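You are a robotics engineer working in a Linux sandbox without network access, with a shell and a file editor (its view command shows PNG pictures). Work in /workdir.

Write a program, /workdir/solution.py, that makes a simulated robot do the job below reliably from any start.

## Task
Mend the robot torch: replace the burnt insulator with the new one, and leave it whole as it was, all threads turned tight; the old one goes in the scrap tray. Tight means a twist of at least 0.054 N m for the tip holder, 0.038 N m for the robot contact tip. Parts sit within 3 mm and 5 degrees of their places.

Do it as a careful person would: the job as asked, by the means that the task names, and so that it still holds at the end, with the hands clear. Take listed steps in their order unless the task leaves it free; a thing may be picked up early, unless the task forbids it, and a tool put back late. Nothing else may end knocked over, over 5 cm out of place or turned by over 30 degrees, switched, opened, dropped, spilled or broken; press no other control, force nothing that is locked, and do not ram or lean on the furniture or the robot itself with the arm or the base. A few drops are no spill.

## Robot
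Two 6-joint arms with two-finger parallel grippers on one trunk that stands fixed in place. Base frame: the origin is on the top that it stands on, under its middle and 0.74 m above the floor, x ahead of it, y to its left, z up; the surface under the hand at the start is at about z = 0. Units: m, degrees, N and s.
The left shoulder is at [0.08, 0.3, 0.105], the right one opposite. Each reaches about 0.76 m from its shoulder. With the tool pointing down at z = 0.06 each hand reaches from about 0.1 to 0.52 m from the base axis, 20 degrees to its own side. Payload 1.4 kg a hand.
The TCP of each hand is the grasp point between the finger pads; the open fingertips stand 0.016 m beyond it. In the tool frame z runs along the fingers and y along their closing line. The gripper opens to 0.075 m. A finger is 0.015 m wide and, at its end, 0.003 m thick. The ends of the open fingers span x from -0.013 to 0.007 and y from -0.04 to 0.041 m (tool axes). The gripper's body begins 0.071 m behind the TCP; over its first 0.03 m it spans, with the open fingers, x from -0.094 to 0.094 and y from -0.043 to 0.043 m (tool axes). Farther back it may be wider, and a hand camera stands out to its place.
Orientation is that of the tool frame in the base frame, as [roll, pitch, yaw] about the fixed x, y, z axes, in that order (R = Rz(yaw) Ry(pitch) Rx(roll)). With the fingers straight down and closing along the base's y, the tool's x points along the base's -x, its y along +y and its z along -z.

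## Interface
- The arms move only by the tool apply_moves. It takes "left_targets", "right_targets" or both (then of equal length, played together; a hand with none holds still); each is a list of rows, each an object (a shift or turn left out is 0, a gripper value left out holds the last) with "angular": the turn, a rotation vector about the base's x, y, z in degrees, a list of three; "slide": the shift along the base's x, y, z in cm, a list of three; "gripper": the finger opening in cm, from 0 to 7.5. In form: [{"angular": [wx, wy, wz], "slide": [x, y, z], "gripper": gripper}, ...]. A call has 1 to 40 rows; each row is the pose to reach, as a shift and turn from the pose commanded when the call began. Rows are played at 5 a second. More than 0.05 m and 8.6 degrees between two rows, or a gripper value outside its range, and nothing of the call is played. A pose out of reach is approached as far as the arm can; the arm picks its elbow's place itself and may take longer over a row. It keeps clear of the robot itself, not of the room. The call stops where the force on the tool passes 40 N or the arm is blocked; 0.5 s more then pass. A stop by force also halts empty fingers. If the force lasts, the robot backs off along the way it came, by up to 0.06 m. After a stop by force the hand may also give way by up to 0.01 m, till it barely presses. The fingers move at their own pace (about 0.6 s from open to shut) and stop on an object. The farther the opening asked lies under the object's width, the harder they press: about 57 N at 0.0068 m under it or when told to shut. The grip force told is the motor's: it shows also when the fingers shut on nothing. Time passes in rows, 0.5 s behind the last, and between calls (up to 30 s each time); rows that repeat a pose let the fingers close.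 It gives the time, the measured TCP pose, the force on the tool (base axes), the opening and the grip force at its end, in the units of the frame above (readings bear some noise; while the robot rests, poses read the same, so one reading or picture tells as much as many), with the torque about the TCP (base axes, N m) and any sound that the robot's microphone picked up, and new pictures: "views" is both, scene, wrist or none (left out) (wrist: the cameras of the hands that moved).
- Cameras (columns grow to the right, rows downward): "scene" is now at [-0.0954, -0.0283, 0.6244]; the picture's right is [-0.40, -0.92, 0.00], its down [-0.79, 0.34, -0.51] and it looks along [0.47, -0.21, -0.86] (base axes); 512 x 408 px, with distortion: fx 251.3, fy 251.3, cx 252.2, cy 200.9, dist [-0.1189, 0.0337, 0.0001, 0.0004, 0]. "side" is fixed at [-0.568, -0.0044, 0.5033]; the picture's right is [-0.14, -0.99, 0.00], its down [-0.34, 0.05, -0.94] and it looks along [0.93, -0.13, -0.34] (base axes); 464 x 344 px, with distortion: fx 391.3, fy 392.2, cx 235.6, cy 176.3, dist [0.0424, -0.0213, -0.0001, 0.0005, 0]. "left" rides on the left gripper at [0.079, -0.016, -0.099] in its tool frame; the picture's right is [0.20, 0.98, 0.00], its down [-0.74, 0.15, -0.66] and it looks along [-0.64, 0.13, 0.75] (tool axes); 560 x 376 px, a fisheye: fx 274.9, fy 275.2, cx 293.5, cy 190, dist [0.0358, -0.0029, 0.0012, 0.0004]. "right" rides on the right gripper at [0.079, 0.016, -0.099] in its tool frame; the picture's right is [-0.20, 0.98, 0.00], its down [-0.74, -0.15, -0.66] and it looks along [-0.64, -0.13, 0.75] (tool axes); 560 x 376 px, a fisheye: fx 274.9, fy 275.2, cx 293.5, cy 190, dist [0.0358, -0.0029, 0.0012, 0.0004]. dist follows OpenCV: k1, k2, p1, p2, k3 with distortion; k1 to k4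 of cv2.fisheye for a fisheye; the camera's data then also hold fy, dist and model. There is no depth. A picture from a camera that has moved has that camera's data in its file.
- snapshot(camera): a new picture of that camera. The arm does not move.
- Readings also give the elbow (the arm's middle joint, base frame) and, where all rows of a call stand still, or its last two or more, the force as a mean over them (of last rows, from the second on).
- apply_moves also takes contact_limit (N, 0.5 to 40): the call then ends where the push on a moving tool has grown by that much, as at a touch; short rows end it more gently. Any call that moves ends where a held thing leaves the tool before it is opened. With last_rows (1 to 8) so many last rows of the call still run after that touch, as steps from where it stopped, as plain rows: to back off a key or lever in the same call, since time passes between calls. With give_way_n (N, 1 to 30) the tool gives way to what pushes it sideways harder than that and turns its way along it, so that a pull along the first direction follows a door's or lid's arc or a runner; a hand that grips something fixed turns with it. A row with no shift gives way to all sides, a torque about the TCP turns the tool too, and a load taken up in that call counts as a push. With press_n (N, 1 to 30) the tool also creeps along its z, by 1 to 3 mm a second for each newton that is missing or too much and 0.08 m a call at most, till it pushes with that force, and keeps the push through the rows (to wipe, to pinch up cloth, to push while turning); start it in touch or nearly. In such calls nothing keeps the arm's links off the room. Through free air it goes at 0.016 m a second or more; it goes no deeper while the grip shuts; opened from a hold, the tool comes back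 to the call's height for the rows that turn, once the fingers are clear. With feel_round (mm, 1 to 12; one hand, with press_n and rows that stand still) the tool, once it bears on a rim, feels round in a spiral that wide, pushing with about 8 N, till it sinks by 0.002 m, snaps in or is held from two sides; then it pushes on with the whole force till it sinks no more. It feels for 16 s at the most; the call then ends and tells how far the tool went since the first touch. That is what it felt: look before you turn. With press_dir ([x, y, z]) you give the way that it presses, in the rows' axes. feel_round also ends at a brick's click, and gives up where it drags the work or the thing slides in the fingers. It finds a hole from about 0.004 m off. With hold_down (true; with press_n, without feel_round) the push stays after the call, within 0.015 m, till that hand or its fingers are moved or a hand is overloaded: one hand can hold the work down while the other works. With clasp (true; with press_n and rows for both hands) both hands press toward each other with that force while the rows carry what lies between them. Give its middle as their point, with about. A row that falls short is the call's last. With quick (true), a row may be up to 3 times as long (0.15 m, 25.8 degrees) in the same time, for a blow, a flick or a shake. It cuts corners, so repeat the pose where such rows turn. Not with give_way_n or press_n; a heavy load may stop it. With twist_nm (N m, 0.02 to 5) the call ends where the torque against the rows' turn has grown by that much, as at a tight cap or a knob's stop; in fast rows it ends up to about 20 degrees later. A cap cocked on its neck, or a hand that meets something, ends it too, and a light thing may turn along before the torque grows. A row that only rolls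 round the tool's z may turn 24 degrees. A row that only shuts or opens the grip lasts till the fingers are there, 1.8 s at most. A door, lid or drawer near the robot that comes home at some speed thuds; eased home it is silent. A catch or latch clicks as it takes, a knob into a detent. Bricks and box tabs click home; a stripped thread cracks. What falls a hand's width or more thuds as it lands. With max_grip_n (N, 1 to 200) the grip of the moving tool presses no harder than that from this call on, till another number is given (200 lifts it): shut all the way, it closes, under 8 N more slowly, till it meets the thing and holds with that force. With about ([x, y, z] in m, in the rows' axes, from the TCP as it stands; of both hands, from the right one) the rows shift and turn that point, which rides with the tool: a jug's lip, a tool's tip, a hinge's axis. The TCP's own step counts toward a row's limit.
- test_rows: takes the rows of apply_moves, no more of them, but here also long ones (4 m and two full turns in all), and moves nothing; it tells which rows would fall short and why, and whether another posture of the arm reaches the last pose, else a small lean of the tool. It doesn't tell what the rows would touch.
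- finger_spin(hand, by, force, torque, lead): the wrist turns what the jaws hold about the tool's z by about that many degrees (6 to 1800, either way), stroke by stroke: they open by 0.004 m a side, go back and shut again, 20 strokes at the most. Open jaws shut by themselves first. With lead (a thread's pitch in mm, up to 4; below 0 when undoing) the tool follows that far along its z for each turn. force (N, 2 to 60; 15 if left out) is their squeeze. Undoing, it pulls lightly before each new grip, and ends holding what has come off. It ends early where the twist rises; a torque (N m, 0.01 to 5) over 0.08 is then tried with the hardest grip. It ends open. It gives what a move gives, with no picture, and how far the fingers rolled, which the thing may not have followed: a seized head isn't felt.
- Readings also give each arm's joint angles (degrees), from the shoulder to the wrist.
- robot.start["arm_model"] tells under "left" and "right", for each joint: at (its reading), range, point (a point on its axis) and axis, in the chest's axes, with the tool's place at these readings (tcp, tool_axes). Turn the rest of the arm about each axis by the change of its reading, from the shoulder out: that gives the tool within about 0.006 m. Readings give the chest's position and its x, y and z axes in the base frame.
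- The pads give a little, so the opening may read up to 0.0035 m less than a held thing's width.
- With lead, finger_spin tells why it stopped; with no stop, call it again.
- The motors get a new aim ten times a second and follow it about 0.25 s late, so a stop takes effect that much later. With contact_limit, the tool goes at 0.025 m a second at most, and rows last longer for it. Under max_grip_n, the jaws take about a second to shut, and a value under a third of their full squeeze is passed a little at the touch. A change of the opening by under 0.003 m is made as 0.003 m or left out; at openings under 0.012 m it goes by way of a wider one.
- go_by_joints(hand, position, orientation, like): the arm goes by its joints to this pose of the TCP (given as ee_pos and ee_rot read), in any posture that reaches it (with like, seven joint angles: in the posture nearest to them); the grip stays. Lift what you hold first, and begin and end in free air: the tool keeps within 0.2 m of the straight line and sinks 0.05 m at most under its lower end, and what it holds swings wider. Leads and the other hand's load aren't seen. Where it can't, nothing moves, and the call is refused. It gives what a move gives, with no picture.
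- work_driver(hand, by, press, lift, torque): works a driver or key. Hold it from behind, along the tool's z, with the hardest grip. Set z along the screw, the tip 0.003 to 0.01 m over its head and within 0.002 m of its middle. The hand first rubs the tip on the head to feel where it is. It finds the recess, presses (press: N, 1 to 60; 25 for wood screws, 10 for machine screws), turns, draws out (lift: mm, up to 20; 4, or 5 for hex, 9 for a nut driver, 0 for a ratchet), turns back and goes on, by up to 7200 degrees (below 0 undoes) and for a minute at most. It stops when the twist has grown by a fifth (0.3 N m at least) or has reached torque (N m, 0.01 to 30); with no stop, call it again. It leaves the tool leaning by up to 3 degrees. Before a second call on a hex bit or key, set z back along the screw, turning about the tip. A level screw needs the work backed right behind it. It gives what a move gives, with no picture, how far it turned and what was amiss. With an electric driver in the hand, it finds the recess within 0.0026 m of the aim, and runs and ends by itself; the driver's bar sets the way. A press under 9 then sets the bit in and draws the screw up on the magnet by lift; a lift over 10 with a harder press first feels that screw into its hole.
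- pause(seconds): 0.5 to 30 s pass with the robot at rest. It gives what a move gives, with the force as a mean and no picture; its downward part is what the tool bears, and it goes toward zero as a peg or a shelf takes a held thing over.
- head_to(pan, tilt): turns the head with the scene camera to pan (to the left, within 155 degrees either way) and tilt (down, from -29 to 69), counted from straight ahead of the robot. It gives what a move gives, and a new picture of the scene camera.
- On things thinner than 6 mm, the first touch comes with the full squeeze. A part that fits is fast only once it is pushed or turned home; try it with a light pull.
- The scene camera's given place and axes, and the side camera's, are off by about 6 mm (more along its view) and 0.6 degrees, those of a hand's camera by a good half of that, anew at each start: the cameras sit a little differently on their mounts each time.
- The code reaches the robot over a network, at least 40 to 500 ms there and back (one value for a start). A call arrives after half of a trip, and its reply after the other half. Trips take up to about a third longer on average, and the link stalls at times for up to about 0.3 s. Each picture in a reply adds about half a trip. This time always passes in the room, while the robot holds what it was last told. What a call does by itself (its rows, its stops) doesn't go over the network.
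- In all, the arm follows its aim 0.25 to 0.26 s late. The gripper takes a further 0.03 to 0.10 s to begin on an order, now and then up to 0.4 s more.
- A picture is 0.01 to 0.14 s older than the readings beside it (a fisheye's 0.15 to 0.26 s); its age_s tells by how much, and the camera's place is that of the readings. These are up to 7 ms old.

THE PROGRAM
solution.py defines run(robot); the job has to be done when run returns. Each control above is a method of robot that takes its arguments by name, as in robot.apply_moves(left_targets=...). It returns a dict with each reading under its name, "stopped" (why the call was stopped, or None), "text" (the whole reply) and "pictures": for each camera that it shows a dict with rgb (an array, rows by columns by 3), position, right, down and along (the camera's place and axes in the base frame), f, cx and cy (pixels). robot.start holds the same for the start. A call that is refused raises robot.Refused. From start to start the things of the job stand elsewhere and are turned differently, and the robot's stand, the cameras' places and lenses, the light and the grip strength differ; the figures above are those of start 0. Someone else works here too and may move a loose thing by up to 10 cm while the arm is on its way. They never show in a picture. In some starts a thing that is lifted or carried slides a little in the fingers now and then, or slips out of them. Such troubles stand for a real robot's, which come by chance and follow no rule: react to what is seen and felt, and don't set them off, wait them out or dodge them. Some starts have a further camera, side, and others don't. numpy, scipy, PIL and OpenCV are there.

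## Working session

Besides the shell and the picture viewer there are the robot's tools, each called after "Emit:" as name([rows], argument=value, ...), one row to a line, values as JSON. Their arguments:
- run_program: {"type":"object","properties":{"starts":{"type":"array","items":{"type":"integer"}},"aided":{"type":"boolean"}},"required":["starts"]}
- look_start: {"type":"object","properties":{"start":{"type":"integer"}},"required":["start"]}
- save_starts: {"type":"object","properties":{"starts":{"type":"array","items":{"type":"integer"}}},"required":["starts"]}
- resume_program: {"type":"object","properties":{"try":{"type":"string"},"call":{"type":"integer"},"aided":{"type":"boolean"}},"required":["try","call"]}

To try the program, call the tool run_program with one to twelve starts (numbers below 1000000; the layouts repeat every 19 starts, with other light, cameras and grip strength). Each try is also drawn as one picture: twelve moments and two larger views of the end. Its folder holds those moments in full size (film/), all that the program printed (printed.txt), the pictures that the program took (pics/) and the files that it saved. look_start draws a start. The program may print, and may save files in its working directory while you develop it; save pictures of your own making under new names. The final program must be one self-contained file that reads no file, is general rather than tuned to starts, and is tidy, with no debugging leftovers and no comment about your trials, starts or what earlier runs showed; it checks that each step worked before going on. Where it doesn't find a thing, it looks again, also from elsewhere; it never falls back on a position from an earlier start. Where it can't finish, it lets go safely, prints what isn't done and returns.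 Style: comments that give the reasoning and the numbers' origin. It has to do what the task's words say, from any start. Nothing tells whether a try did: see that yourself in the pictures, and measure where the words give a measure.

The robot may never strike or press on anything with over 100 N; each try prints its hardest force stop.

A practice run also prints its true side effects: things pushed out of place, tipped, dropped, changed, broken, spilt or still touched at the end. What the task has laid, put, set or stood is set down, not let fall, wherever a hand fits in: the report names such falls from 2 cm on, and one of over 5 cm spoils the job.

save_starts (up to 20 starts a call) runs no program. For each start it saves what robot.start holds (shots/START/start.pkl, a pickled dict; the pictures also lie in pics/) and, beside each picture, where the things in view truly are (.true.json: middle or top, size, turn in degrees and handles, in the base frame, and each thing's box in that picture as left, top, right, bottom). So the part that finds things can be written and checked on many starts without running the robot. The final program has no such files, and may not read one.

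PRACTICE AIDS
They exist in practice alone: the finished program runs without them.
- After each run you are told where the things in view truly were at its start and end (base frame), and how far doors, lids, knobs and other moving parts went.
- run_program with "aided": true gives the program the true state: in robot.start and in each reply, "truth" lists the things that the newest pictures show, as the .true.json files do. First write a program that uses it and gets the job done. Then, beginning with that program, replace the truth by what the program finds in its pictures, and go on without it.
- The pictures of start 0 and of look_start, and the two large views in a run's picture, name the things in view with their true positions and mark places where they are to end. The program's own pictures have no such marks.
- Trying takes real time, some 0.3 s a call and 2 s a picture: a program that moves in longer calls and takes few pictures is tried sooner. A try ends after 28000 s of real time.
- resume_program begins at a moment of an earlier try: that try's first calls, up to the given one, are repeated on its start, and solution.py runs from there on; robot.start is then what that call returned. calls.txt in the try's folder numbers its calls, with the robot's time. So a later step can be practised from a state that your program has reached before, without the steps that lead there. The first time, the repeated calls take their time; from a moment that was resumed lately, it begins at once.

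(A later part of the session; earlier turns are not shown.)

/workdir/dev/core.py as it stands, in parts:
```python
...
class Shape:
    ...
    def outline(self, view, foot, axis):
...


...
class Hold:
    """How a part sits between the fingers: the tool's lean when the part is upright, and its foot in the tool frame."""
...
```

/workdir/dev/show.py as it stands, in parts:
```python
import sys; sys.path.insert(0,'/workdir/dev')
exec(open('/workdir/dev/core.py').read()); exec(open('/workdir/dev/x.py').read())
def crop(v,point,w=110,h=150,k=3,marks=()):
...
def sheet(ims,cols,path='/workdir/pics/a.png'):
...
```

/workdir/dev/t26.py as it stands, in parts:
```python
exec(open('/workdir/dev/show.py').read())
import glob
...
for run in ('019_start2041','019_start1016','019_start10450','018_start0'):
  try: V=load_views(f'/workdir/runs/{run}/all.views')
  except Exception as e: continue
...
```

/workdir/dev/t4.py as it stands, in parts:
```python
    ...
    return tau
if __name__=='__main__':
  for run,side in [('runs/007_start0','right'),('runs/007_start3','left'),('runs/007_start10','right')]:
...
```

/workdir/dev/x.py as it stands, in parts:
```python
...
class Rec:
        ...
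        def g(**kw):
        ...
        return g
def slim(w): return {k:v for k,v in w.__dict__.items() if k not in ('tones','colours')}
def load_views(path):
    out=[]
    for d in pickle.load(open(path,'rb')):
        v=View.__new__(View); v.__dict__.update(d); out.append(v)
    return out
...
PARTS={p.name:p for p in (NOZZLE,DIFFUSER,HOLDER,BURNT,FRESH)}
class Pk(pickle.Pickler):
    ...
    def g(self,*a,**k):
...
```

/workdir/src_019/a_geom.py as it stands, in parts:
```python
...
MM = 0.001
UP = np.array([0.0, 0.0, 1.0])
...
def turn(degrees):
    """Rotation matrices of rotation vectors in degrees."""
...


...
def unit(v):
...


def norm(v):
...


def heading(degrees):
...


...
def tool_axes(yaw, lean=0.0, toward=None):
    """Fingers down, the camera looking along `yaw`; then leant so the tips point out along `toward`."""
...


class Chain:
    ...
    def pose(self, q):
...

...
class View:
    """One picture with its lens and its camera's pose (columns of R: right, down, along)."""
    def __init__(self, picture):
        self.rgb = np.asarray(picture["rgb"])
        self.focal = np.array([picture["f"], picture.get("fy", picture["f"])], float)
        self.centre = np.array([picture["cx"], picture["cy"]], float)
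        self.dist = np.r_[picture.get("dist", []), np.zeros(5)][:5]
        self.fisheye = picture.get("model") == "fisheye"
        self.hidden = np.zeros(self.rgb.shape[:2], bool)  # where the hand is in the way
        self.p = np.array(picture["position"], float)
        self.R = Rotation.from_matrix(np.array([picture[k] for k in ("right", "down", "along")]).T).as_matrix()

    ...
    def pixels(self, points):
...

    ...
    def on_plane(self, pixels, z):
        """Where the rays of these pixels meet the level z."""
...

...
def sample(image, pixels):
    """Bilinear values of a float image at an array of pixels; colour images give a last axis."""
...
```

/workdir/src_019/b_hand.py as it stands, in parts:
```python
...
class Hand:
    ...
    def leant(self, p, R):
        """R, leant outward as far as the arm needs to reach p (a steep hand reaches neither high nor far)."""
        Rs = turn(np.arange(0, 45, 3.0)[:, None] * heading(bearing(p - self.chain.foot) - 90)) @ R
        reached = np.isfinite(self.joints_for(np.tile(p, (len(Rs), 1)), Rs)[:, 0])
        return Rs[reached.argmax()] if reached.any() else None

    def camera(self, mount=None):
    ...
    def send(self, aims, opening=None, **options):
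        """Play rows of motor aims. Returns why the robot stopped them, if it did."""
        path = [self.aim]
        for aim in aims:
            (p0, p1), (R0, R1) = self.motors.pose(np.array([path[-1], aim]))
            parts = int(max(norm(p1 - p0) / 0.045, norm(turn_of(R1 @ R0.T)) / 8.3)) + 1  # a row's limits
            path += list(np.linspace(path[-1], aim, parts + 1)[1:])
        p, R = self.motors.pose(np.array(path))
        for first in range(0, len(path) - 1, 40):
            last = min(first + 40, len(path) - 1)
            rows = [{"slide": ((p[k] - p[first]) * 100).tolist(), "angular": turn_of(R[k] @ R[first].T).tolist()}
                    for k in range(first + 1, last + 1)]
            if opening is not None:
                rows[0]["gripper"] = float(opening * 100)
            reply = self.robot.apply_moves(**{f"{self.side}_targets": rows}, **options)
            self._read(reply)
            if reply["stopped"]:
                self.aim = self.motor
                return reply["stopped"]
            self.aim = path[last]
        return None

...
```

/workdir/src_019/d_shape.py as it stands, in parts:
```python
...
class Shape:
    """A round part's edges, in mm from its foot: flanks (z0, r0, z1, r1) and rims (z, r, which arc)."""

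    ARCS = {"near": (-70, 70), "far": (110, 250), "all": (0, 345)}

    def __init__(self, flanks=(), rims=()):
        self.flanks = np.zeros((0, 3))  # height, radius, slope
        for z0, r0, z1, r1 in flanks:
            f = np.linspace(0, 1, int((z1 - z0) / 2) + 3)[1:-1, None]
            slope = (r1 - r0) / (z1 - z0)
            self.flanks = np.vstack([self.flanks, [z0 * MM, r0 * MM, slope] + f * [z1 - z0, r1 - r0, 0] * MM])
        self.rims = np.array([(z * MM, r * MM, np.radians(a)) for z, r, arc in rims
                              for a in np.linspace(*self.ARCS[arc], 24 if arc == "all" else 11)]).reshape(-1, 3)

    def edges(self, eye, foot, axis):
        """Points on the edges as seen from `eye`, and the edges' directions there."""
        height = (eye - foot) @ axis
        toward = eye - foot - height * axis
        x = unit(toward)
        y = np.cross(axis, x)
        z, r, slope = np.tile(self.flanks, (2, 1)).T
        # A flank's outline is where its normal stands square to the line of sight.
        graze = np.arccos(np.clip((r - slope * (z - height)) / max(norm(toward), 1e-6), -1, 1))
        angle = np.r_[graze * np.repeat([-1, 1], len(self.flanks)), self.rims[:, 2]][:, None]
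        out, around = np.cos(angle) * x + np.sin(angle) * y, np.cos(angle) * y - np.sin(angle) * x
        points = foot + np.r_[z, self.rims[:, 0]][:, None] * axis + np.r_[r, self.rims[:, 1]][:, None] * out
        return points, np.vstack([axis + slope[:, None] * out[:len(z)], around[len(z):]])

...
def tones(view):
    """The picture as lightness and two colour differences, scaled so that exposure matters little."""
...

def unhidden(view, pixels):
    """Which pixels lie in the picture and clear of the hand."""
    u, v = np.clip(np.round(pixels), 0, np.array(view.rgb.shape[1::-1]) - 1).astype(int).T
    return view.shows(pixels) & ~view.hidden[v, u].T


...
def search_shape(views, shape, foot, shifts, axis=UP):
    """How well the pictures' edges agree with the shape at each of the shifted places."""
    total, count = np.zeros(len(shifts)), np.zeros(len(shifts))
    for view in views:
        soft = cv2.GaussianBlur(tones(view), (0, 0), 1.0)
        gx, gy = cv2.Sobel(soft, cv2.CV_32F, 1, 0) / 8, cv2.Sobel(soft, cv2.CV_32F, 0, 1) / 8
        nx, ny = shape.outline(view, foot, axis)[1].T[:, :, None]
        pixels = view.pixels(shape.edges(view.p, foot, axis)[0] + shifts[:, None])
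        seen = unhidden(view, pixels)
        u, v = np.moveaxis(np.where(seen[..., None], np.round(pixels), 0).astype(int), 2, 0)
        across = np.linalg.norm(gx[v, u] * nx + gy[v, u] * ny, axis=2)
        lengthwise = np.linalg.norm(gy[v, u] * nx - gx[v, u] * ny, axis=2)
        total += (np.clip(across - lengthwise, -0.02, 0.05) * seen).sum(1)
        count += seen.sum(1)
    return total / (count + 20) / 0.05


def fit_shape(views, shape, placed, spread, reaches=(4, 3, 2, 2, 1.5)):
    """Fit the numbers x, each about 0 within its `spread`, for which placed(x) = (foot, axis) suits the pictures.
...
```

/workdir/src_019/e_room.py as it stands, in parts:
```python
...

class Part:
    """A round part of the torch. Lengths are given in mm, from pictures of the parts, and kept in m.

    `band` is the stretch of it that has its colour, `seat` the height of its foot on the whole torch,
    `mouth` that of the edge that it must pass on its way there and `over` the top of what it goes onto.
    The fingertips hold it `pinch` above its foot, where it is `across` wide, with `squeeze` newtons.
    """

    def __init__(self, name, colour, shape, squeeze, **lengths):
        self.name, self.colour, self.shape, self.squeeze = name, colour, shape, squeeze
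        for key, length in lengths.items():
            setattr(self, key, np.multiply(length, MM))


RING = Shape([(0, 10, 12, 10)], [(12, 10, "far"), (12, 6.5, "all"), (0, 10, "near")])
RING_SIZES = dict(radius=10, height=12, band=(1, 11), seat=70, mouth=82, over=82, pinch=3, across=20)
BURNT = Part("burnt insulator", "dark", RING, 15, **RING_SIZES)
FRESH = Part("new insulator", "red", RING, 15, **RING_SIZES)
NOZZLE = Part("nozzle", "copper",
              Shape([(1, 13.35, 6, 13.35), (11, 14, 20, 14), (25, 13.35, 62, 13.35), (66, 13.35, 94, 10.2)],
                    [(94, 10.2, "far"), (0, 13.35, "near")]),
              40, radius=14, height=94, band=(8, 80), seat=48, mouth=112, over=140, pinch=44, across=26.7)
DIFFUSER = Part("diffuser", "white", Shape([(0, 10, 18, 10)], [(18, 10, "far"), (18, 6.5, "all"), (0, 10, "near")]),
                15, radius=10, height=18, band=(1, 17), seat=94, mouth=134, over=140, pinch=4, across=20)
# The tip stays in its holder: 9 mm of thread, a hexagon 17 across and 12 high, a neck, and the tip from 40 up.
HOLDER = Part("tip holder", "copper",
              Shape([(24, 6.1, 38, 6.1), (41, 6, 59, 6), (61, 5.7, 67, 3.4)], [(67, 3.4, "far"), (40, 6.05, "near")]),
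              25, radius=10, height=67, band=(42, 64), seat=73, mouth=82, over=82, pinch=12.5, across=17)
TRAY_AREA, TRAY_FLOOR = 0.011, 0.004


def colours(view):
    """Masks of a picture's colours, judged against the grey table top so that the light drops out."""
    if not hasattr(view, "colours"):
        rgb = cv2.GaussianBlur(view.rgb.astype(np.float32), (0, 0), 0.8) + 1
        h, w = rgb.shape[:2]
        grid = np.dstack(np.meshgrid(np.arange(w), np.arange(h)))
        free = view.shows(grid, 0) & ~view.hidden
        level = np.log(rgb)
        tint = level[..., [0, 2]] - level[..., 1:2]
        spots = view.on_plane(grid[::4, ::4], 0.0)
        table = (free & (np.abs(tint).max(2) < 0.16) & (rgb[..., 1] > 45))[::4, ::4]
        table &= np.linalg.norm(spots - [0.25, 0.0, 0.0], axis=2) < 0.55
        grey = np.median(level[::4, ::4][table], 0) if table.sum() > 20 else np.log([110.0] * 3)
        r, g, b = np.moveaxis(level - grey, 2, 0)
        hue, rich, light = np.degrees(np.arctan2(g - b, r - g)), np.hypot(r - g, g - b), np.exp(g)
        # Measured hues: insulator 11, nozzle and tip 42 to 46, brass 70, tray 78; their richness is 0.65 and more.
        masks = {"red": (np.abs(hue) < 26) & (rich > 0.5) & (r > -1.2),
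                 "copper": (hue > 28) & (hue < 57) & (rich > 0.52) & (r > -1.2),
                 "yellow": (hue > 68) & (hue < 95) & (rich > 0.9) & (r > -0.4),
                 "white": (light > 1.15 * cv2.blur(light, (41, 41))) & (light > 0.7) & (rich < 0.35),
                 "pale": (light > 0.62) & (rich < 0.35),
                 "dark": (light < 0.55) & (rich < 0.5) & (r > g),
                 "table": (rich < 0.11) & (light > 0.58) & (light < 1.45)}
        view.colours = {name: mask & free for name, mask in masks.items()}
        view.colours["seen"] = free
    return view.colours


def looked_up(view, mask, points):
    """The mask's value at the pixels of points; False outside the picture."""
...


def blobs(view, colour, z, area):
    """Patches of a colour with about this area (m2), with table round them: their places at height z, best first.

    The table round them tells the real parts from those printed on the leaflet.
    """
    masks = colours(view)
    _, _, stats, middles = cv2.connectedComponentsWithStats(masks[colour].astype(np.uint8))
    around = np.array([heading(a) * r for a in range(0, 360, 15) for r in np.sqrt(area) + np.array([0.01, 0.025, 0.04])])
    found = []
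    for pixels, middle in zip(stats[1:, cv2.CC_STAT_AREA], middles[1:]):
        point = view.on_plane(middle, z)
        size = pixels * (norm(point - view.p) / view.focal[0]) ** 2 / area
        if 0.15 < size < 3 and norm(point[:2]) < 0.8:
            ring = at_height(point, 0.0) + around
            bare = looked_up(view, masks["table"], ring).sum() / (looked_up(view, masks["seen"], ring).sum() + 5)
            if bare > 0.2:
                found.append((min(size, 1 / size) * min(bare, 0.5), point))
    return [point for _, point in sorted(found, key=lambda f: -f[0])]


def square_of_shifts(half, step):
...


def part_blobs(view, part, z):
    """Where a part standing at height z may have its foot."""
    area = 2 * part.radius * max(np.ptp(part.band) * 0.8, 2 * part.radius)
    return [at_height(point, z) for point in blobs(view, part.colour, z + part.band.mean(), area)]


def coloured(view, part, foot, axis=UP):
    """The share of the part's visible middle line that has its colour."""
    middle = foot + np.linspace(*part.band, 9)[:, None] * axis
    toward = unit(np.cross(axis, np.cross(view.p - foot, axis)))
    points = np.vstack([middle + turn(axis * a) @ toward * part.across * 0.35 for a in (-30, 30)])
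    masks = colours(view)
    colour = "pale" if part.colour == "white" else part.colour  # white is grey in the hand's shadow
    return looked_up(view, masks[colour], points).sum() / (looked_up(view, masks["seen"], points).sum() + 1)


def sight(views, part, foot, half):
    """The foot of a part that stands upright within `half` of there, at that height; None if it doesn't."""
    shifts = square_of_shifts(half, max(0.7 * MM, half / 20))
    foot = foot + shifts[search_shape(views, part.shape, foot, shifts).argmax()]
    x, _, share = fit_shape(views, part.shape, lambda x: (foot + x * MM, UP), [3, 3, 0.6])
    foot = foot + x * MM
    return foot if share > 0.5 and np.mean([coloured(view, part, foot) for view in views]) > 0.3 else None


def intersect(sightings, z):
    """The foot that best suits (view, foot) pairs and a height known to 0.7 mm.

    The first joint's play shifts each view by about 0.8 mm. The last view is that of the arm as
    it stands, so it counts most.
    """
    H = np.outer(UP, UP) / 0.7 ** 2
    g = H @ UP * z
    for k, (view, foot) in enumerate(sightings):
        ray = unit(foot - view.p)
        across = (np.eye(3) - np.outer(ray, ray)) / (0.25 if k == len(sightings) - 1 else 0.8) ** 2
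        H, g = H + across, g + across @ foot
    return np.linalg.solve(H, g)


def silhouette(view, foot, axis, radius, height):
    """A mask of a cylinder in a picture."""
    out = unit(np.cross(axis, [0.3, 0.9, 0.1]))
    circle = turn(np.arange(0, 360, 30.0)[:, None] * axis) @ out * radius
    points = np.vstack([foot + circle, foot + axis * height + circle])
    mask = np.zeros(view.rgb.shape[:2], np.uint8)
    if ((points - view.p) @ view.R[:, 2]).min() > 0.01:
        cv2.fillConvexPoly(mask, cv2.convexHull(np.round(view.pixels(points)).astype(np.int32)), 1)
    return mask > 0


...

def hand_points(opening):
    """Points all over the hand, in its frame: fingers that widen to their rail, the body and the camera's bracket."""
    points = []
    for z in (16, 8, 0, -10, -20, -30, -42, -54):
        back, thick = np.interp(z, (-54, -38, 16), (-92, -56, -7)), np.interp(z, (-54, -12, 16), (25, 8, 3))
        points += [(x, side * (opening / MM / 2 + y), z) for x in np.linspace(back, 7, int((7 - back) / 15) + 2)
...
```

```bash
cd /workdir
python3 - <<'E'
import re
def sub(path,old,new):
    s=open(path).read(); assert s.count(old)==1,(path,old,s.count(old)); open(path,'w').write(s.replace(old,new))
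P='src/d_shape.py'
sub(P,'''    """A round part's edges, in mm from its foot: flanks (z0, r0, z1, r1) and rims (z, r, which arc)."""

    ARCS = {"near": (-70, 70), "far": (110, 250), "all": (0, 345)}

''','''    """A round part's edges, in mm from its foot: flanks (z0, r0, z1, r1) and rims (z, r, kind).

    Of a top or bottom rim the arc on the part's outline counts, of a seam the near arc, and of a
    bore the whole circle at the end that faces the eye.
    """

    TOP, BOTTOM, SEAM, BORE = range(4)

''')
sub(P,'''        self.rims = np.array([(z * MM, r * MM, np.radians(a)) for z, r, arc in rims
                              for a in np.linspace(*self.ARCS[arc], 24 if arc == "all" else 11)]).reshape(-1, 3)
''','''        self.rims = np.array([(z * MM, r * MM, np.radians(a), kind) for z, r, kind in rims
                              for a in (range(0, 360, 15) if kind == self.BORE else range(-70, 71, 14))])
''')
sub(P,'''        angle = np.r_[graze * np.repeat([-1, 1], len(self.flanks)), self.rims[:, 2]][:, None]
''','''        rim_z, rim_r, rim_angle, kind = self.rims.T
        far = kind == np.where(height > rim_z, self.TOP, self.BOTTOM)
        rim_z = np.where((kind == self.BORE) & (height < rim_z / 2), 0.0, rim_z)
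        angle = np.r_[graze * np.repeat([-1, 1], len(self.flanks)), rim_angle + np.pi * far][:, None]
''')
sub(P,'''np.r_[z, self.rims[:, 0]][:, None] * axis + np.r_[r, self.rims[:, 1]][:, None] * out''','''np.r_[z, rim_z][:, None] * axis + np.r_[r, rim_r][:, None] * out''')
sub(P,'''def unhidden(''','''def gradients(view):
    if not hasattr(view, "gradients"):
        soft = cv2.GaussianBlur(tones(view), (0, 0), 1.0)
        view.gradients = cv2.Sobel(soft, cv2.CV_32F, 1, 0) / 8, cv2.Sobel(soft, cv2.CV_32F, 0, 1) / 8
    return view.gradients


def unhidden(''')
sub(P,'''        soft = cv2.GaussianBlur(tones(view), (0, 0), 1.0)
        gx, gy = cv2.Sobel(soft, cv2.CV_32F, 1, 0) / 8, cv2.Sobel(soft, cv2.CV_32F, 0, 1) / 8
        nx''','''        gx, gy = gradients(view)
        nx''')
P='src/e_room.py'
s=open(P).read()
a=s.index('class Part:'); b=s.index('def colours(')
s=s[:a]+'''class Part:
    """A round part of the torch. Lengths are given in mm, from pictures of the parts, and kept in m.

    `band` is the stretch of it that has its colour, `seat` the height of its foot on the whole torch,
    `mouth` that of the edge that it must pass on its way there and `over` the top of what it goes onto.
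    The fingertips hold it `pinch` above its foot, where it is `across` wide, with `squeeze` newtons;
    when it lies, they take it `lying_pinch` from its foot. Let go within `steady` degrees of upright,
    it comes to stand (a little over half the angle at which it tips).
    """

    def __init__(self, name, colour, shape, squeeze, steady, **lengths):
        self.name, self.colour, self.shape, self.squeeze, self.steady = name, colour, shape, squeeze, steady
        for key, length in lengths.items():
            setattr(self, key, np.multiply(length, MM))


def ring_shape(height):
    return Shape([(0, 10, height, 10)], [(height, 10, Shape.TOP), (height, 6.5, Shape.BORE), (0, 10, Shape.BOTTOM)])


INSULATOR = dict(radius=10, height=12, band=(1, 11), seat=70, mouth=82, over=82, pinch=3, lying_pinch=6, across=20)
BURNT = Part("burnt insulator", "dark", ring_shape(12), 25, 35, **INSULATOR)
FRESH = Part("new insulator", "red", ring_shape(12), 25, 35, **INSULATOR)
DIFFUSER = Part("diffuser", "white", ring_shape(18), 25, 28,
                radius=10, height=18, band=(1, 17), seat=94, mouth=134, over=140, pinch=4, lying_pinch=9, across=20)
NOZZLE = Part("nozzle", "copper",
              Shape([(1, 13.35, 6, 13.35), (11, 14, 20, 14), (25, 13.35, 62, 13.35), (66, 13.35, 94, 10.2)],
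                    [(94, 10.2, Shape.TOP), (0, 13.35, Shape.BOTTOM)]), 50, 9,
              radius=14, height=94, band=(8, 80), seat=48, mouth=112, over=140, pinch=44, lying_pinch=58, across=26.7)
# The tip stays in its holder: 9 mm of thread, a hexagon 17 across and 12 high, a neck, and the tip from 40 up.
# It is carried by the neck, where it can slide a long way before it leaves the fingers.
HOLDER = Part("tip holder", "copper",
              Shape([(24, 6.1, 38, 6.1), (41, 6, 59, 6), (61, 5.7, 67, 3.4)],
                    [(67, 3.4, Shape.TOP), (40, 6.05, Shape.SEAM)]), 45, 5,
              radius=10, height=67, band=(42, 64), seat=73, mouth=82, over=82, pinch=25, lying_pinch=52, across=12.2)
HEXAGON = 17 * MM
TRAY_AREA, TRAY_FLOOR = 0.011, 0.004


'''+s[b:]
open(P,'w').write(s)
sub(P,'''            bare = looked_up(view, masks["table"], ring).sum() / (looked_up(view, masks["seen"], ring).sum() + 5)
''','''            ground = masks["table"] | (masks["yellow"] & (colour != "yellow"))
            bare = looked_up(view, ground, ring).sum() / (looked_up(view, masks["seen"], ring).sum() + 5)
''')
sub(P,'''with table round them: their places at height z, best first.

    The table round them tells the real parts from those printed on the leaflet.''','''lying on the table or in the tray: their places at height z.

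    The best come first. The ground round them tells the real parts from those printed on the leaflet.''')
s=open(P).read()
a=s.index('def part_blobs('); b=s.index('def intersect(')
s=s[:a]+'''def part_blobs(view, part, z):
    """Where a part may have the middle of its colour, if that is at height z."""
    return blobs(view, part.colour, z, 2 * part.radius * max(np.ptp(part.band) * 0.8, 2 * part.radius))


def coloured(view, part, foot, axis=UP):
    """The share of the part's visible middle that has its colour, for one foot or for rows of them."""
    toward = unit(np.cross(axis, np.cross(view.p - np.atleast_2d(foot).mean(0), axis)))
    line = np.linspace(*part.band, 9)[:, None] * axis
    points = foot[..., None, :] + np.vstack([line + turn(axis * a) @ toward * part.across * 0.35 for a in (-30, 30)])
    masks = colours(view)
    colour = "pale" if part.colour == "white" else part.colour  # white is grey in the hand's shadow
    return looked_up(view, masks[colour], points).sum(-1) / (looked_up(view, masks["seen"], points).sum(-1) + 1)


def best_place(view, part, foot, shifts, axis=UP):
    """(score, foot) of the shifted place where outline and colour agree best with the picture."""
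    score = search_shape([view], part.shape, foot, shifts, axis) + 0.5 * coloured(view, part, foot + shifts, axis)
    return score.max(), foot + shifts[score.argmax()]


def refit(views, part, foot, axis, shift, tilt):
    """Fit a part's pose, known to about `shift` (mm along x, y, z) and `tilt` degrees.

    Returns foot, axis and the share of the outline that was found; no share if the colour is wrong.
    """
    def placed(x):
        new = turn(x[3:]) @ axis
        return foot + x[:3] * MM + (axis - new) * part.band.mean(), new

    x, _, share = fit_shape(views, part.shape, placed, [*shift, tilt, tilt, tilt])
    return *placed(x), share * (np.mean([coloured(view, part, *placed(x)) for view in views]) > 0.3)


def sight(views, part, foot, half):
    """The foot of a part that stands upright within `half` of there, at that height; None if it doesn't."""
    shifts = square_of_shifts(half, max(0.7 * MM, half / 20))
    foot = foot + shifts[search_shape(views, part.shape, foot, shifts).argmax()]
    foot, _, share = refit(views, part, foot, UP, (3, 3, 0.6), 0.01)
    return foot if share > 0.5 else None


def find_pose(views, part, point, floor):
    """(foot, axis) of a part whose colour shows at this point in the last view; None if it isn't there.

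    It may stand on the level `floor`, or lie on the table in any direction. The other views then
    tell how far it is from the camera, since it may have come to rest on something.
    """
    view, shifts = views[-1], square_of_shifts(0.012 + part.height / 10, 1.3 * MM)

    def guess(axis, z):
        foot = view.on_plane(view.pixels(point), z) - axis * part.band.mean()
        return *best_place(view, part, foot, shifts, axis), axis

    def fitted(_, foot, axis):
        nearer = np.arange(-12, 30)[:, None] * MM * unit(view.p - foot - axis * part.band.mean())
        foot = foot + nearer[search_shape(views, part.shape, foot, nearer, axis).argmax()]
        return refit(views, part, foot, axis, (3, 3, 3), 0.01 if axis is UP else 5)

    poses = [fitted(*guess(UP, floor + part.band.mean()))]
    if poses[0][2] < 0.72:
        # Steps that move the part's ends by about 2 mm.
        lying = [guess(heading(a), part.across / 2) for a in np.arange(0, 360, min(15, 0.3 / part.height))]
        poses += [fitted(*g) for g in sorted(lying, key=lambda g: -g[0])[:6]]
    foot, axis, share = max(poses, key=lambda pose: pose[2])
    return (foot, axis) if share > 0.45 else None


def in_tray(view, point):
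    """Whether the picture shows the tray's yellow all round a point."""
    circle = point + np.array([0.022 * heading(a) for a in range(0, 360, 20)])
    seen = looked_up(view, colours(view)["seen"] & ~view.carried, circle)
    return looked_up(view, colours(view)["yellow"], circle)[seen].sum() > 0.7 * seen.sum()


'''+s[b:]
a=s.index('def silhouette('); b=s.index('def hand_points(')
s=s[:a]+'''def silhouette(view, feet, axis, radius, height):
    """A mask of a cylinder in a picture, or of the hull of several."""
    out = unit(np.cross(axis, [0.3, 0.9, 0.1]))
    circle = turn(np.arange(0, 360, 30.0)[:, None] * axis) @ out * radius
    points = np.vstack([foot + axis * z + circle for foot in np.atleast_2d(feet) for z in (0, height)])
    mask = np.zeros(view.rgb.shape[:2], np.uint8)
    if ((points - view.p) @ view.R[:, 2]).min() > 0.01:
        cv2.fillConvexPoly(mask, cv2.convexHull(np.round(view.pixels(points)).astype(np.int32)), 1)
    return mask > 0


def beside(points, feet):
    """Each point's level distance from the nearest of one or more feet."""
    return np.min([np.linalg.norm((points - foot)[..., :2], axis=-1) for foot in np.atleast_2d(feet)], 0)


class Room:
    """What the hand must keep clear of: upright posts, points on tall things, and a map of the bare table."""

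    CELL = 4 * MM
    CORNER = np.array([-0.2, -0.8])
    LOW = 0.027  # whatever covers the table is taken to be as high as the tray,
    CLAMP, CLAMP_REACH = 0.05, 0.125  # but near the torch as high as its clamp

    def __init__(self):
        self.cells = np.dstack([*np.meshgrid(np.arange(260.0), np.arange(400.0), indexing="ij"), np.zeros((260, 400))])
        self.cells[..., :2] = self.CORNER + self.cells[..., :2] * self.CELL
        self.bare = np.zeros((260, 400), bool)
        self.posts = {}  # name: (foot, radius, top); a lying part has a row of feet
        self.cloud = None
        self.to_low = self.to_clamp = np.zeros((260, 400))

    def add_points(self, points):
        """Keep the calibration's points that lie on something tall, such as the leaflet. Lone ones are mismatches."""
        points = points[(points[:, 2] > 0.06) & (beside(points, self.posts["torch"][0]) > 0.07)]
        if len(points) > 2:
            points = points[cKDTree(points).query(points, 3)[0][:, 2] < 0.03]
        self.cloud = cKDTree(points) if len(points) else None

    def add_views(self, views, found=None):
        """Where these pictures show the table steeply enough, it is bare if one of them says so.

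        What hides behind a post stays as it was known, except round the post of a part just `found`,
        which earlier pictures will have put on the map as clutter.
        """
        if found is not None:
            self.bare |= beside(self.cells, self.posts[found][0]) < found.radius + 0.012
        seen, bare = np.zeros_like(self.bare), np.zeros_like(self.bare)
        for view in views:
            masks = colours(view)
            grain = np.ones((7, 7) if view.fisheye else (5, 5), np.uint8)
            # Thin grey strips are the torch's steel, not the table.
            table = cv2.morphologyEx(masks["table"].astype(np.uint8), cv2.MORPH_OPEN, grain) > 0
            behind = ~masks["seen"] | view.carried
            for feet, radius, top in self.posts.values():
                behind |= silhouette(view, feet * [1, 1, 0], UP, radius + 4 * MM, top + 4 * MM) & ~table
            behind = cv2.dilate(behind.astype(np.uint8), grain) > 0
            steep = beside(self.cells, view.p) < 2 * view.p[2]
            seen |= steep & looked_up(view, ~behind, self.cells)
            bare |= steep & looked_up(view, table, self.cells)
        covered = cv2.morphologyEx((seen & ~bare).astype(np.uint8), cv2.MORPH_OPEN, np.ones((2, 2), np.uint8)) > 0
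        self.bare = np.where(seen | bare, ~covered, self.bare)
        near = beside(self.cells, self.posts["torch"][0]) < self.CLAMP_REACH
        self.to_low = distance_transform_edt(self.bare) * self.CELL
        self.to_clamp = distance_transform_edt(self.bare | ~near) * self.CELL

    def on_map(self, values, points):
        return sample(values, ((points[..., :2] - self.CORNER) / self.CELL)[..., ::-1])

    def gaps(self, points, ignore=()):
        """Each point's distance from the nearest thing; 0 inside it."""
        above = lambda top: np.maximum(points[..., 2] - top, 0)
        gap = np.minimum(np.hypot(self.on_map(self.to_low, points), above(self.LOW)),
                         np.hypot(self.on_map(self.to_clamp, points), above(self.CLAMP)))
        for name, (feet, radius, top) in self.posts.items():
            if name not in ignore:
                gap = np.minimum(gap, np.hypot(np.maximum(beside(points, feet) - radius, 0), above(top)))
        if self.cloud is not None:
            gap = np.minimum(gap, np.maximum(self.cloud.query(points, distance_upper_bound=0.1)[0] - 0.02, 0))
        return gap


'''+s[b:]
open(P,'w').write(s)
sub('src/a_geom.py','''        self.hidden = np.zeros(self.rgb.shape[:2], bool)  # where the hand is in the way
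''','''        self.hidden = self.carried = np.zeros(self.rgb.shape[:2], bool)  # where the hand and its load are in the way
''')
P='src/b_hand.py'
sub(P,'''            if reply["stopped"]:
                self.aim = self.motor
                return reply["stopped"]
''','''            stopped = reply["stopped"] or ("out of reach" if "out of reach" in reply["text"] else None)
            if stopped:
                self.aim = self.motor
                return stopped
''')
sub(P,'''        return Rs[reached.argmax()] if reached.any() else None
''','''        return Rs[reached.argmax()]
''')
sub('dev/x.py',"('tones','colours')","('tones','colours','gradients')")
sub('dev/x.py',"v=View.__new__(View); v.__dict__.update(d); out.append(v)","v=View.__new__(View); v.carried=np.zeros(d['rgb'].shape[:2],bool); v.__dict__.update(d); out.append(v)")
E
python3 dev/build.py
cat > dev/t28.py <<'E'
exec(open('/workdir/dev/show.py').read())
import glob
def measure(view,hold):
    p,R,part=view.tool_p,view.tool_R,hold.part
    pinch=(Hold.PINCH-hold.foot)@hold.axis; pivot=hold.foot+hold.axis*pinch
    def changed(x):
        axis=tool_axes(0,hold.lean+x[2]).T@UP
        return pivot-axis*(pinch+x[0]*MM)+np.cross([0,1,0],axis)*x[1]*MM, axis
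    def placed(x):
        f,a=changed(x); return p+R@f+R[:,1]*x[3]*MM,R@a
    grid=np.array([(s,o) for s in np.arange(-4,(part.height-pinch)/MM,1.0) for o in np.arange(-3,3.1,1.0)])
    best=[]
    for tilt in np.arange(-45,46,2.5):
        foot,axis=placed([0,0,tilt,0]); shifts=np.array([placed([1,0,tilt,0])[0]-foot,placed([0,1,tilt,0])[0]-foot])
        sh=grid@shifts
        sc=search_shape([view],part.shape,foot,sh,axis)+0.5*coloured(view,part,foot+sh,axis)-0.01*np.sqrt(abs(grid[:,0]))-0.01*abs(grid[:,1])-0.01*np.sqrt(abs(tilt))
        best.append((sc.max(),*grid[sc.argmax()],tilt))
    b=max(best); x0=np.r_[b[1:],0]
    x,d,s=fit_shape([view],part.shape,lambda x:placed(x0+x),[3,1,3,0.4])
    xn,dn,sn=fit_shape([view],part.shape,placed,[3,1,3,0.4])
    return x0,x0+x,s,xn,sn,placed(x0+x)
if __name__=='__main__':
  rows={}
  for run in sorted(glob.glob('/workdir/runs/019_*')+glob.glob('/workdir/runs/018_*')):
    try: V=load_views(run+'/all.views')
    except Exception: continue
    for v in V:
        if not v.held or v.width<0.005: continue
        part=PARTS[v.held[0]]; hold=Hold(part,v.held[1],v.held[2])
        x0,x,s,xn,sn,_=measure(v,hold)
        odd=abs(x[0])>3 or abs(x[2])>5 or abs(x[1])>2
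        rows.setdefault(part.name,[]).append(np.r_[xn[:3],sn,s,odd])
        if odd: print(run[-15:],v.n,part.name,'w%.1f'%(v.width*1000),'x',x[:3],'%.2f'%s,'| near',xn[:3],'%.2f'%sn)
  for k,r in rows.items():
    r=np.array(r); r0=r[r[:,5]==0]; print(k,len(r),'mean',r0.mean(0)[:5],'std',r0.std(0)[:5],'min share',r0[:,3].min().round(2))
E
time python3 dev/t28.py
```

```text
runs/018_start0 95 tip holder w15.7 x [-0.79 -2.07  0.42] 0.73 | near [-0.48 -0.01 -1.01] 0.62
runs/018_start0 97 tip holder w15.7 x [-0.98 -2.35  0.85] 0.76 | near [-0.86  0.19 -1.16] 0.79
runs/018_start0 115 burnt insulator w18.7 x [ 0.58  0.68 -6.63] 0.72 | near [ 0.94  0.56 -1.35] 0.64
runs/018_start1 34 nozzle w26.0 x [ 0.1   0.68 -6.06] 0.92 | near [ 0.36  1.04 -5.64] 0.92
runs/018_start1 97 tip holder w15.7 x [-2.26 -2.31 -0.86] 0.75 | near [-1.43  0.51 -2.46] 0.78
runs/018_start1 99 tip holder w15.7 x [-0.6   2.51 -4.  ] 0.80 | near [-1.38 -0.24 -1.92] 0.70
runs/018_start1 118 burnt insulator w19.0 x [ 0.53  1.84 -5.69] 0.71 | near [-0.76  0.22 -1.69] 0.62
uns/018_start10 118 burnt insulator w19.0 x [-3.41  0.02 40.56] 0.35 | near [0.53 0.53 1.62] 0.46
uns/018_start12 96 tip holder w15.6 x [-3.22  0.55 -3.48] 0.75 | near [-1.48  0.21 -1.34] 0.68
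uns/018_start12 138 new insulator w19.0 x [-0.73  0.57 -7.14] 0.59 | near [ 0.71  0.7  -1.83] 0.78
uns/018_start14 107 tip holder w15.8 x [ 1.76  0.24 -5.73] 0.81 | near [ 1.3  -0.34 -3.47] 0.54
uns/018_start14 109 tip holder w15.8 x [ 1.7   0.29 -5.72] 0.80 | near [ 0.33 -0.23 -3.19] 0.51
uns/018_start14 137 burnt insulator w18.8 x [ -4.87   1.24 -18.66] 0.36 | near [ 0.49  0.08 -1.31] 0.37
uns/018_start17 102 tip holder w15.6 x [-3.28 -0.05 -3.99] 0.77 | near [-1.14  0.17 -1.81] 0.81
uns/018_start17 104 tip holder w15.6 x [-3.24 -0.   -4.07] 0.78 | near [-1.14  0.19 -1.92] 0.81
uns/018_start17 120 burnt insulator w19.1 x [ 0.29  1.37 -6.12] 0.63 | near [-0.04  0.24 -1.47] 0.57
uns/018_start17 122 burnt insulator w19.1 x [-4.11  2.09 43.21] 0.47 | near [ 0.28  0.43 -3.14] 0.51
runs/018_start2 221 diffuser w18.7 x [ 0.68  2.25 -2.64] 0.85 | near [-0.42  1.4  -2.58] 0.82
runs/018_start4 92 tip holder w15.6 x [-1.33  3.39 -9.14] 0.69 | near [-1.16  0.38 -1.18] 0.74
runs/018_start4 114 burnt insulator w18.8 x [ -2.67  -0.47 -10.96] 0.61 | near [ 0.1   0.25 -4.19] 0.51
runs/018_start4 116 burnt insulator w18.8 x [ 0.36  0.54 -7.51] 0.62 | near [ 1.15  0.44 -2.23] 0.67
runs/018_start5 115 burnt insulator w19.0 x [-4.24  2.08 46.  ] 0.42 | near [ 0.48  0.35 -1.3 ] 0.60
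runs/018_start7 120 burnt insulator w19.0 x [-4.01 -0.44 -7.88] 0.37 | near [-0.02  0.47 -0.49] 0.50
runs/018_start7 122 burnt insulator w19.0 x [-3.99 -0.39 -8.25] 0.40 | near [-0.16  0.31 -0.66] 0.47
runs/018_start9 97 tip holder w15.6 x [-2.23 -2.42  0.01] 0.73 | near [-0.89  0.42 -0.94] 0.63
runs/018_start9 110 burnt insulator w18.8 x [-2.1  -0.14 -9.34] 0.44 | near [ 0.99  0.52 -1.2 ] 0.51
runs/018_start9 112 burnt insulator w18.8 x [-2.04 -0.09 -9.6 ] 0.48 | near [ 0.71  0.11 -1.73] 0.56
runs/018_start9 129 new insulator w19.0 x [ 1.39  2.54 -2.22] 0.80 | near [-0.58  0.59 -0.81] 0.70
runs/018_start9 202 tip holder w15.7 x [-1.92 -2.14 -0.  ] 0.80 | near [-1.09 -0.29 -0.84] 0.71
s/019_start1016 118 burnt insulator w19.0 x [ -4.     1.05 -17.84] 0.33 | near [ 0.94  0.5  -2.19] 0.67
s/019_start1016 136 new insulator w19.0 x [ 1.49  1.75 -5.44] 0.89 | near [ 0.34  0.47 -1.57] 0.77
s/019_start1029 35 nozzle w26.0 x [-0.05 -0.16 -5.13] 0.91 | near [ 0.12  0.04 -4.9 ] 0.91
/019_start10450 210 diffuser w18.7 x [ 3.58  1.09 -2.19] 0.77 | near [ 2.63  0.37 -2.48] 0.82
019_start123457 126 burnt insulator w19.1 x [ -3.82  -0.56 -13.12] 0.61 | near [ 1.05  0.43 -2.28] 0.53
019_start123457 168 tip holder w11.5 x [14.53 -0.13 -0.66] 0.50 | near [-1.4   0.16  0.84] 0.21
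019_start123457 184 tip holder w11.5 x [ 8.51  0.03 -3.75] 0.69 | near [0. 0. 0.] 0.00
019_start123457 200 tip holder w11.5 x [ 8.88 -0.05 -3.2 ] 0.53 | near [-0.46  0.05  0.26] 0.07
019_start123457 216 tip holder w11.5 x [11.14  0.07  0.39] 0.56 | near [ 0.05 -0.01 -0.03] 0.00
019_start123457 232 tip holder w11.5 x [ 8.22  0.23 -3.92] 0.56 | near [0. 0. 0.] 0.00
/019_start23456 34 nozzle w26.5 x [-1.85 -0.07 17.42] 0.41 | near [ 0.61 -0.71  0.81] 0.22
s/019_start3307 35 nozzle w26.1 x [ 2.52  0.52 -5.2 ] 0.91 | near [ 2.62  0.66 -5.02] 0.91
s/019_start3307 140 new insulator w18.9 x [ 1.88  0.02 18.88] 0.63 | near [-0.37  0.27  0.85] 0.55
s/019_start3307 162 tip holder w11.5 x [ 9.42 -0.89 -4.38] 0.53 | near [-0.17  0.02  0.1 ] 0.00
s/019_start3307 178 tip holder w11.7 x [ -4.07  -1.09 -17.7 ] 0.43 | near [-0.23  0.02  0.12] 0.00
s/019_start3307 194 tip holder w11.7 x [ 9.92 -0.75  0.38] 0.57 | near [-0.02  0.    0.01] 0.00
s/019_start3307 210 tip holder w11.7 x [ 9.52 -0.76  0.03] 0.64 | near [-0.  0.  0.] 0.00
s/019_start3307 226 tip holder w11.7 x [ 9.79 -0.72  0.37] 0.57 | near [-0.08  0.01  0.04] 0.00
s/019_start3307 242 tip holder w11.7 x [10.15 -0.67 -0.38] 0.64 | near [0. 0. 0.] 0.00
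s/019_start3307 244 tip holder w11.5 x [ 9.8  -1.63 -1.16] 0.56 | near [0. 0. 0.] 0.00
/019_start54321 137 new insulator w19.2 x [ 1.97  2.27 -2.49] 0.78 | near [ 0.11  0.47 -1.35] 0.61
/019_start54321 149 new insulator w19.2 x [0.6  1.35 8.93] 0.75 | near [0.25 0.68 3.22] 0.71
s/019_start5666 118 burnt insulator w18.8 x [-3.46 -3.02 44.86] 0.64 | near [ 0.63  0.32 -2.06] 0.66
s/019_start5666 138 new insulator w19.2 x [-0.37  0.44 -7.94] 0.73 | near [ 0.09  0.21 -1.76] 0.71
s/019_start7013 97 tip holder w10.9 x [19.58  2.93 45.09] 0.33 | near [0. 0. 0.] 0.00
s/019_start7013 99 tip holder w10.9 x [18.41  0.11 40.89] 0.25 | near [0. 0. 0.] 0.00
s/019_start7013 101 tip holder w10.9 x [11.87  2.07 -1.2 ] 0.31 | near [0. 0. 0.] 0.00
nozzle 40 mean [-0.26  0.08 -0.97  0.88  0.88] std [0.42 0.35 0.99 0.04 0.04] min share 0.8
diffuser 39 mean [ 0.36  0.62 -1.92  0.8   0.8 ] std [0.33 0.24 0.39 0.06 0.06] min share 0.68
tip holder 94 mean [-0.78  0.13 -1.12  0.75  0.77] std [0.51 0.41 0.62 0.05 0.05] min share 0.64
burnt insulator 42 mean [ 0.74  0.47 -1.94  0.67  0.66] std [0.56 0.1  0.52 0.1  0.1 ] min share 0.5
new insulator 21 mean [ 0.32  0.39 -1.42  0.72  0.73] std [0.47 0.3  0.79 0.11 0.12] min share 0.46
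real	1m6.743s
user	1m5.922s
sys	0m0.725s
```

```bash
cd /workdir; cat > dev/t29.py <<'E'
__name__='x'
exec(open('/workdir/dev/t28.py').read())
ims=[]
for s,n in ((23456,34),(7013,97),(7013,101),(3307,162),(3307,178),(3307,140),(54321,149),(123457,184)):
    V=load_views(f'/workdir/runs/019_start{s}/all.views'); v=min(V,key=lambda v:abs(v.n-n))
    part=PARTS[v.held[0]]; hold=Hold(part,v.held[1],v.held[2])
    x0,x,sh,xn,sn,(f,a)=measure(v,hold)
    px=part.shape.outline(v,f,a)[0]
    t=[t for t in v.truth if {'nozzle':'nozzle','tip holder':'holder','new insulator':'new'}[part.name] in t['name']]
    print(s,n,x[:3],'%.2f'%sh,'lean %.0f'%hold.lean,'believed mid',(v.tool_p+v.tool_R@(hold.foot+hold.axis*part.height/2))*1000,[(k['centre'],k['tilt']) for k in t], [k['centre'] for k in v.truth if 'contact' in k['name']])
    ims.append(crop(v,v.tool_p+v.tool_R@[0,0,0.012],130,220,3,[(px,(0,255,0))]))
sheet(ims,4)
E
python3 dev/t29.py
```

```text
23456 34 [-1.85 -0.07 17.42] 0.41 lean 14 believed mid [ 245.77 -120.54   85.79] [([0.238, -0.128, 0.063], 9)] [[0.334, -0.217, 0.123]]
7013 97 [19.58  2.93 45.09] 0.33 lean 0 believed mid [327.46 -48.29  69.47] [([0.346, -0.048, 0.031], 16)] [[0.354, -0.047, 0.059]]
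7013 101 [11.87  2.07 -1.2 ] 0.31 lean 0 believed mid [334.45 -47.14  69.9 ] [([0.341, -0.044, 0.031], 24)] [[0.336, -0.034, 0.058]]
3307 162 [ 9.42 -0.89 -4.38] 0.53 lean -0 believed mid [371.25 263.2  130.82] [([0.386, 0.269, 0.102], 1)] [[0.385, 0.268, 0.132]]
3307 178 [ -4.07  -1.09 -17.7 ] 0.43 lean -0 believed mid [369.54 260.98 122.66] [([0.384, 0.267, 0.097], 0)] [[0.384, 0.267, 0.127]]
3307 140 [ 1.88  0.02 18.88] 0.63 lean 40 believed mid [369.76 263.36  97.46] [([0.383, 0.267, 0.096], 1)] [[0.352, 0.111, 0.058]]
54321 149 [0.6  1.35 8.93] 0.75 lean 6 believed mid [ 307.34 -177.     96.35] [([0.3, -0.181, 0.097], 7)] [[0.273, -0.045, 0.058]]
123457 184 [ 8.51  0.03 -3.75] 0.69 lean -0 believed mid [394.64 271.6  122.47] [([0.384, 0.267, 0.097], 0)] [[0.384, 0.267, 0.127]]
```

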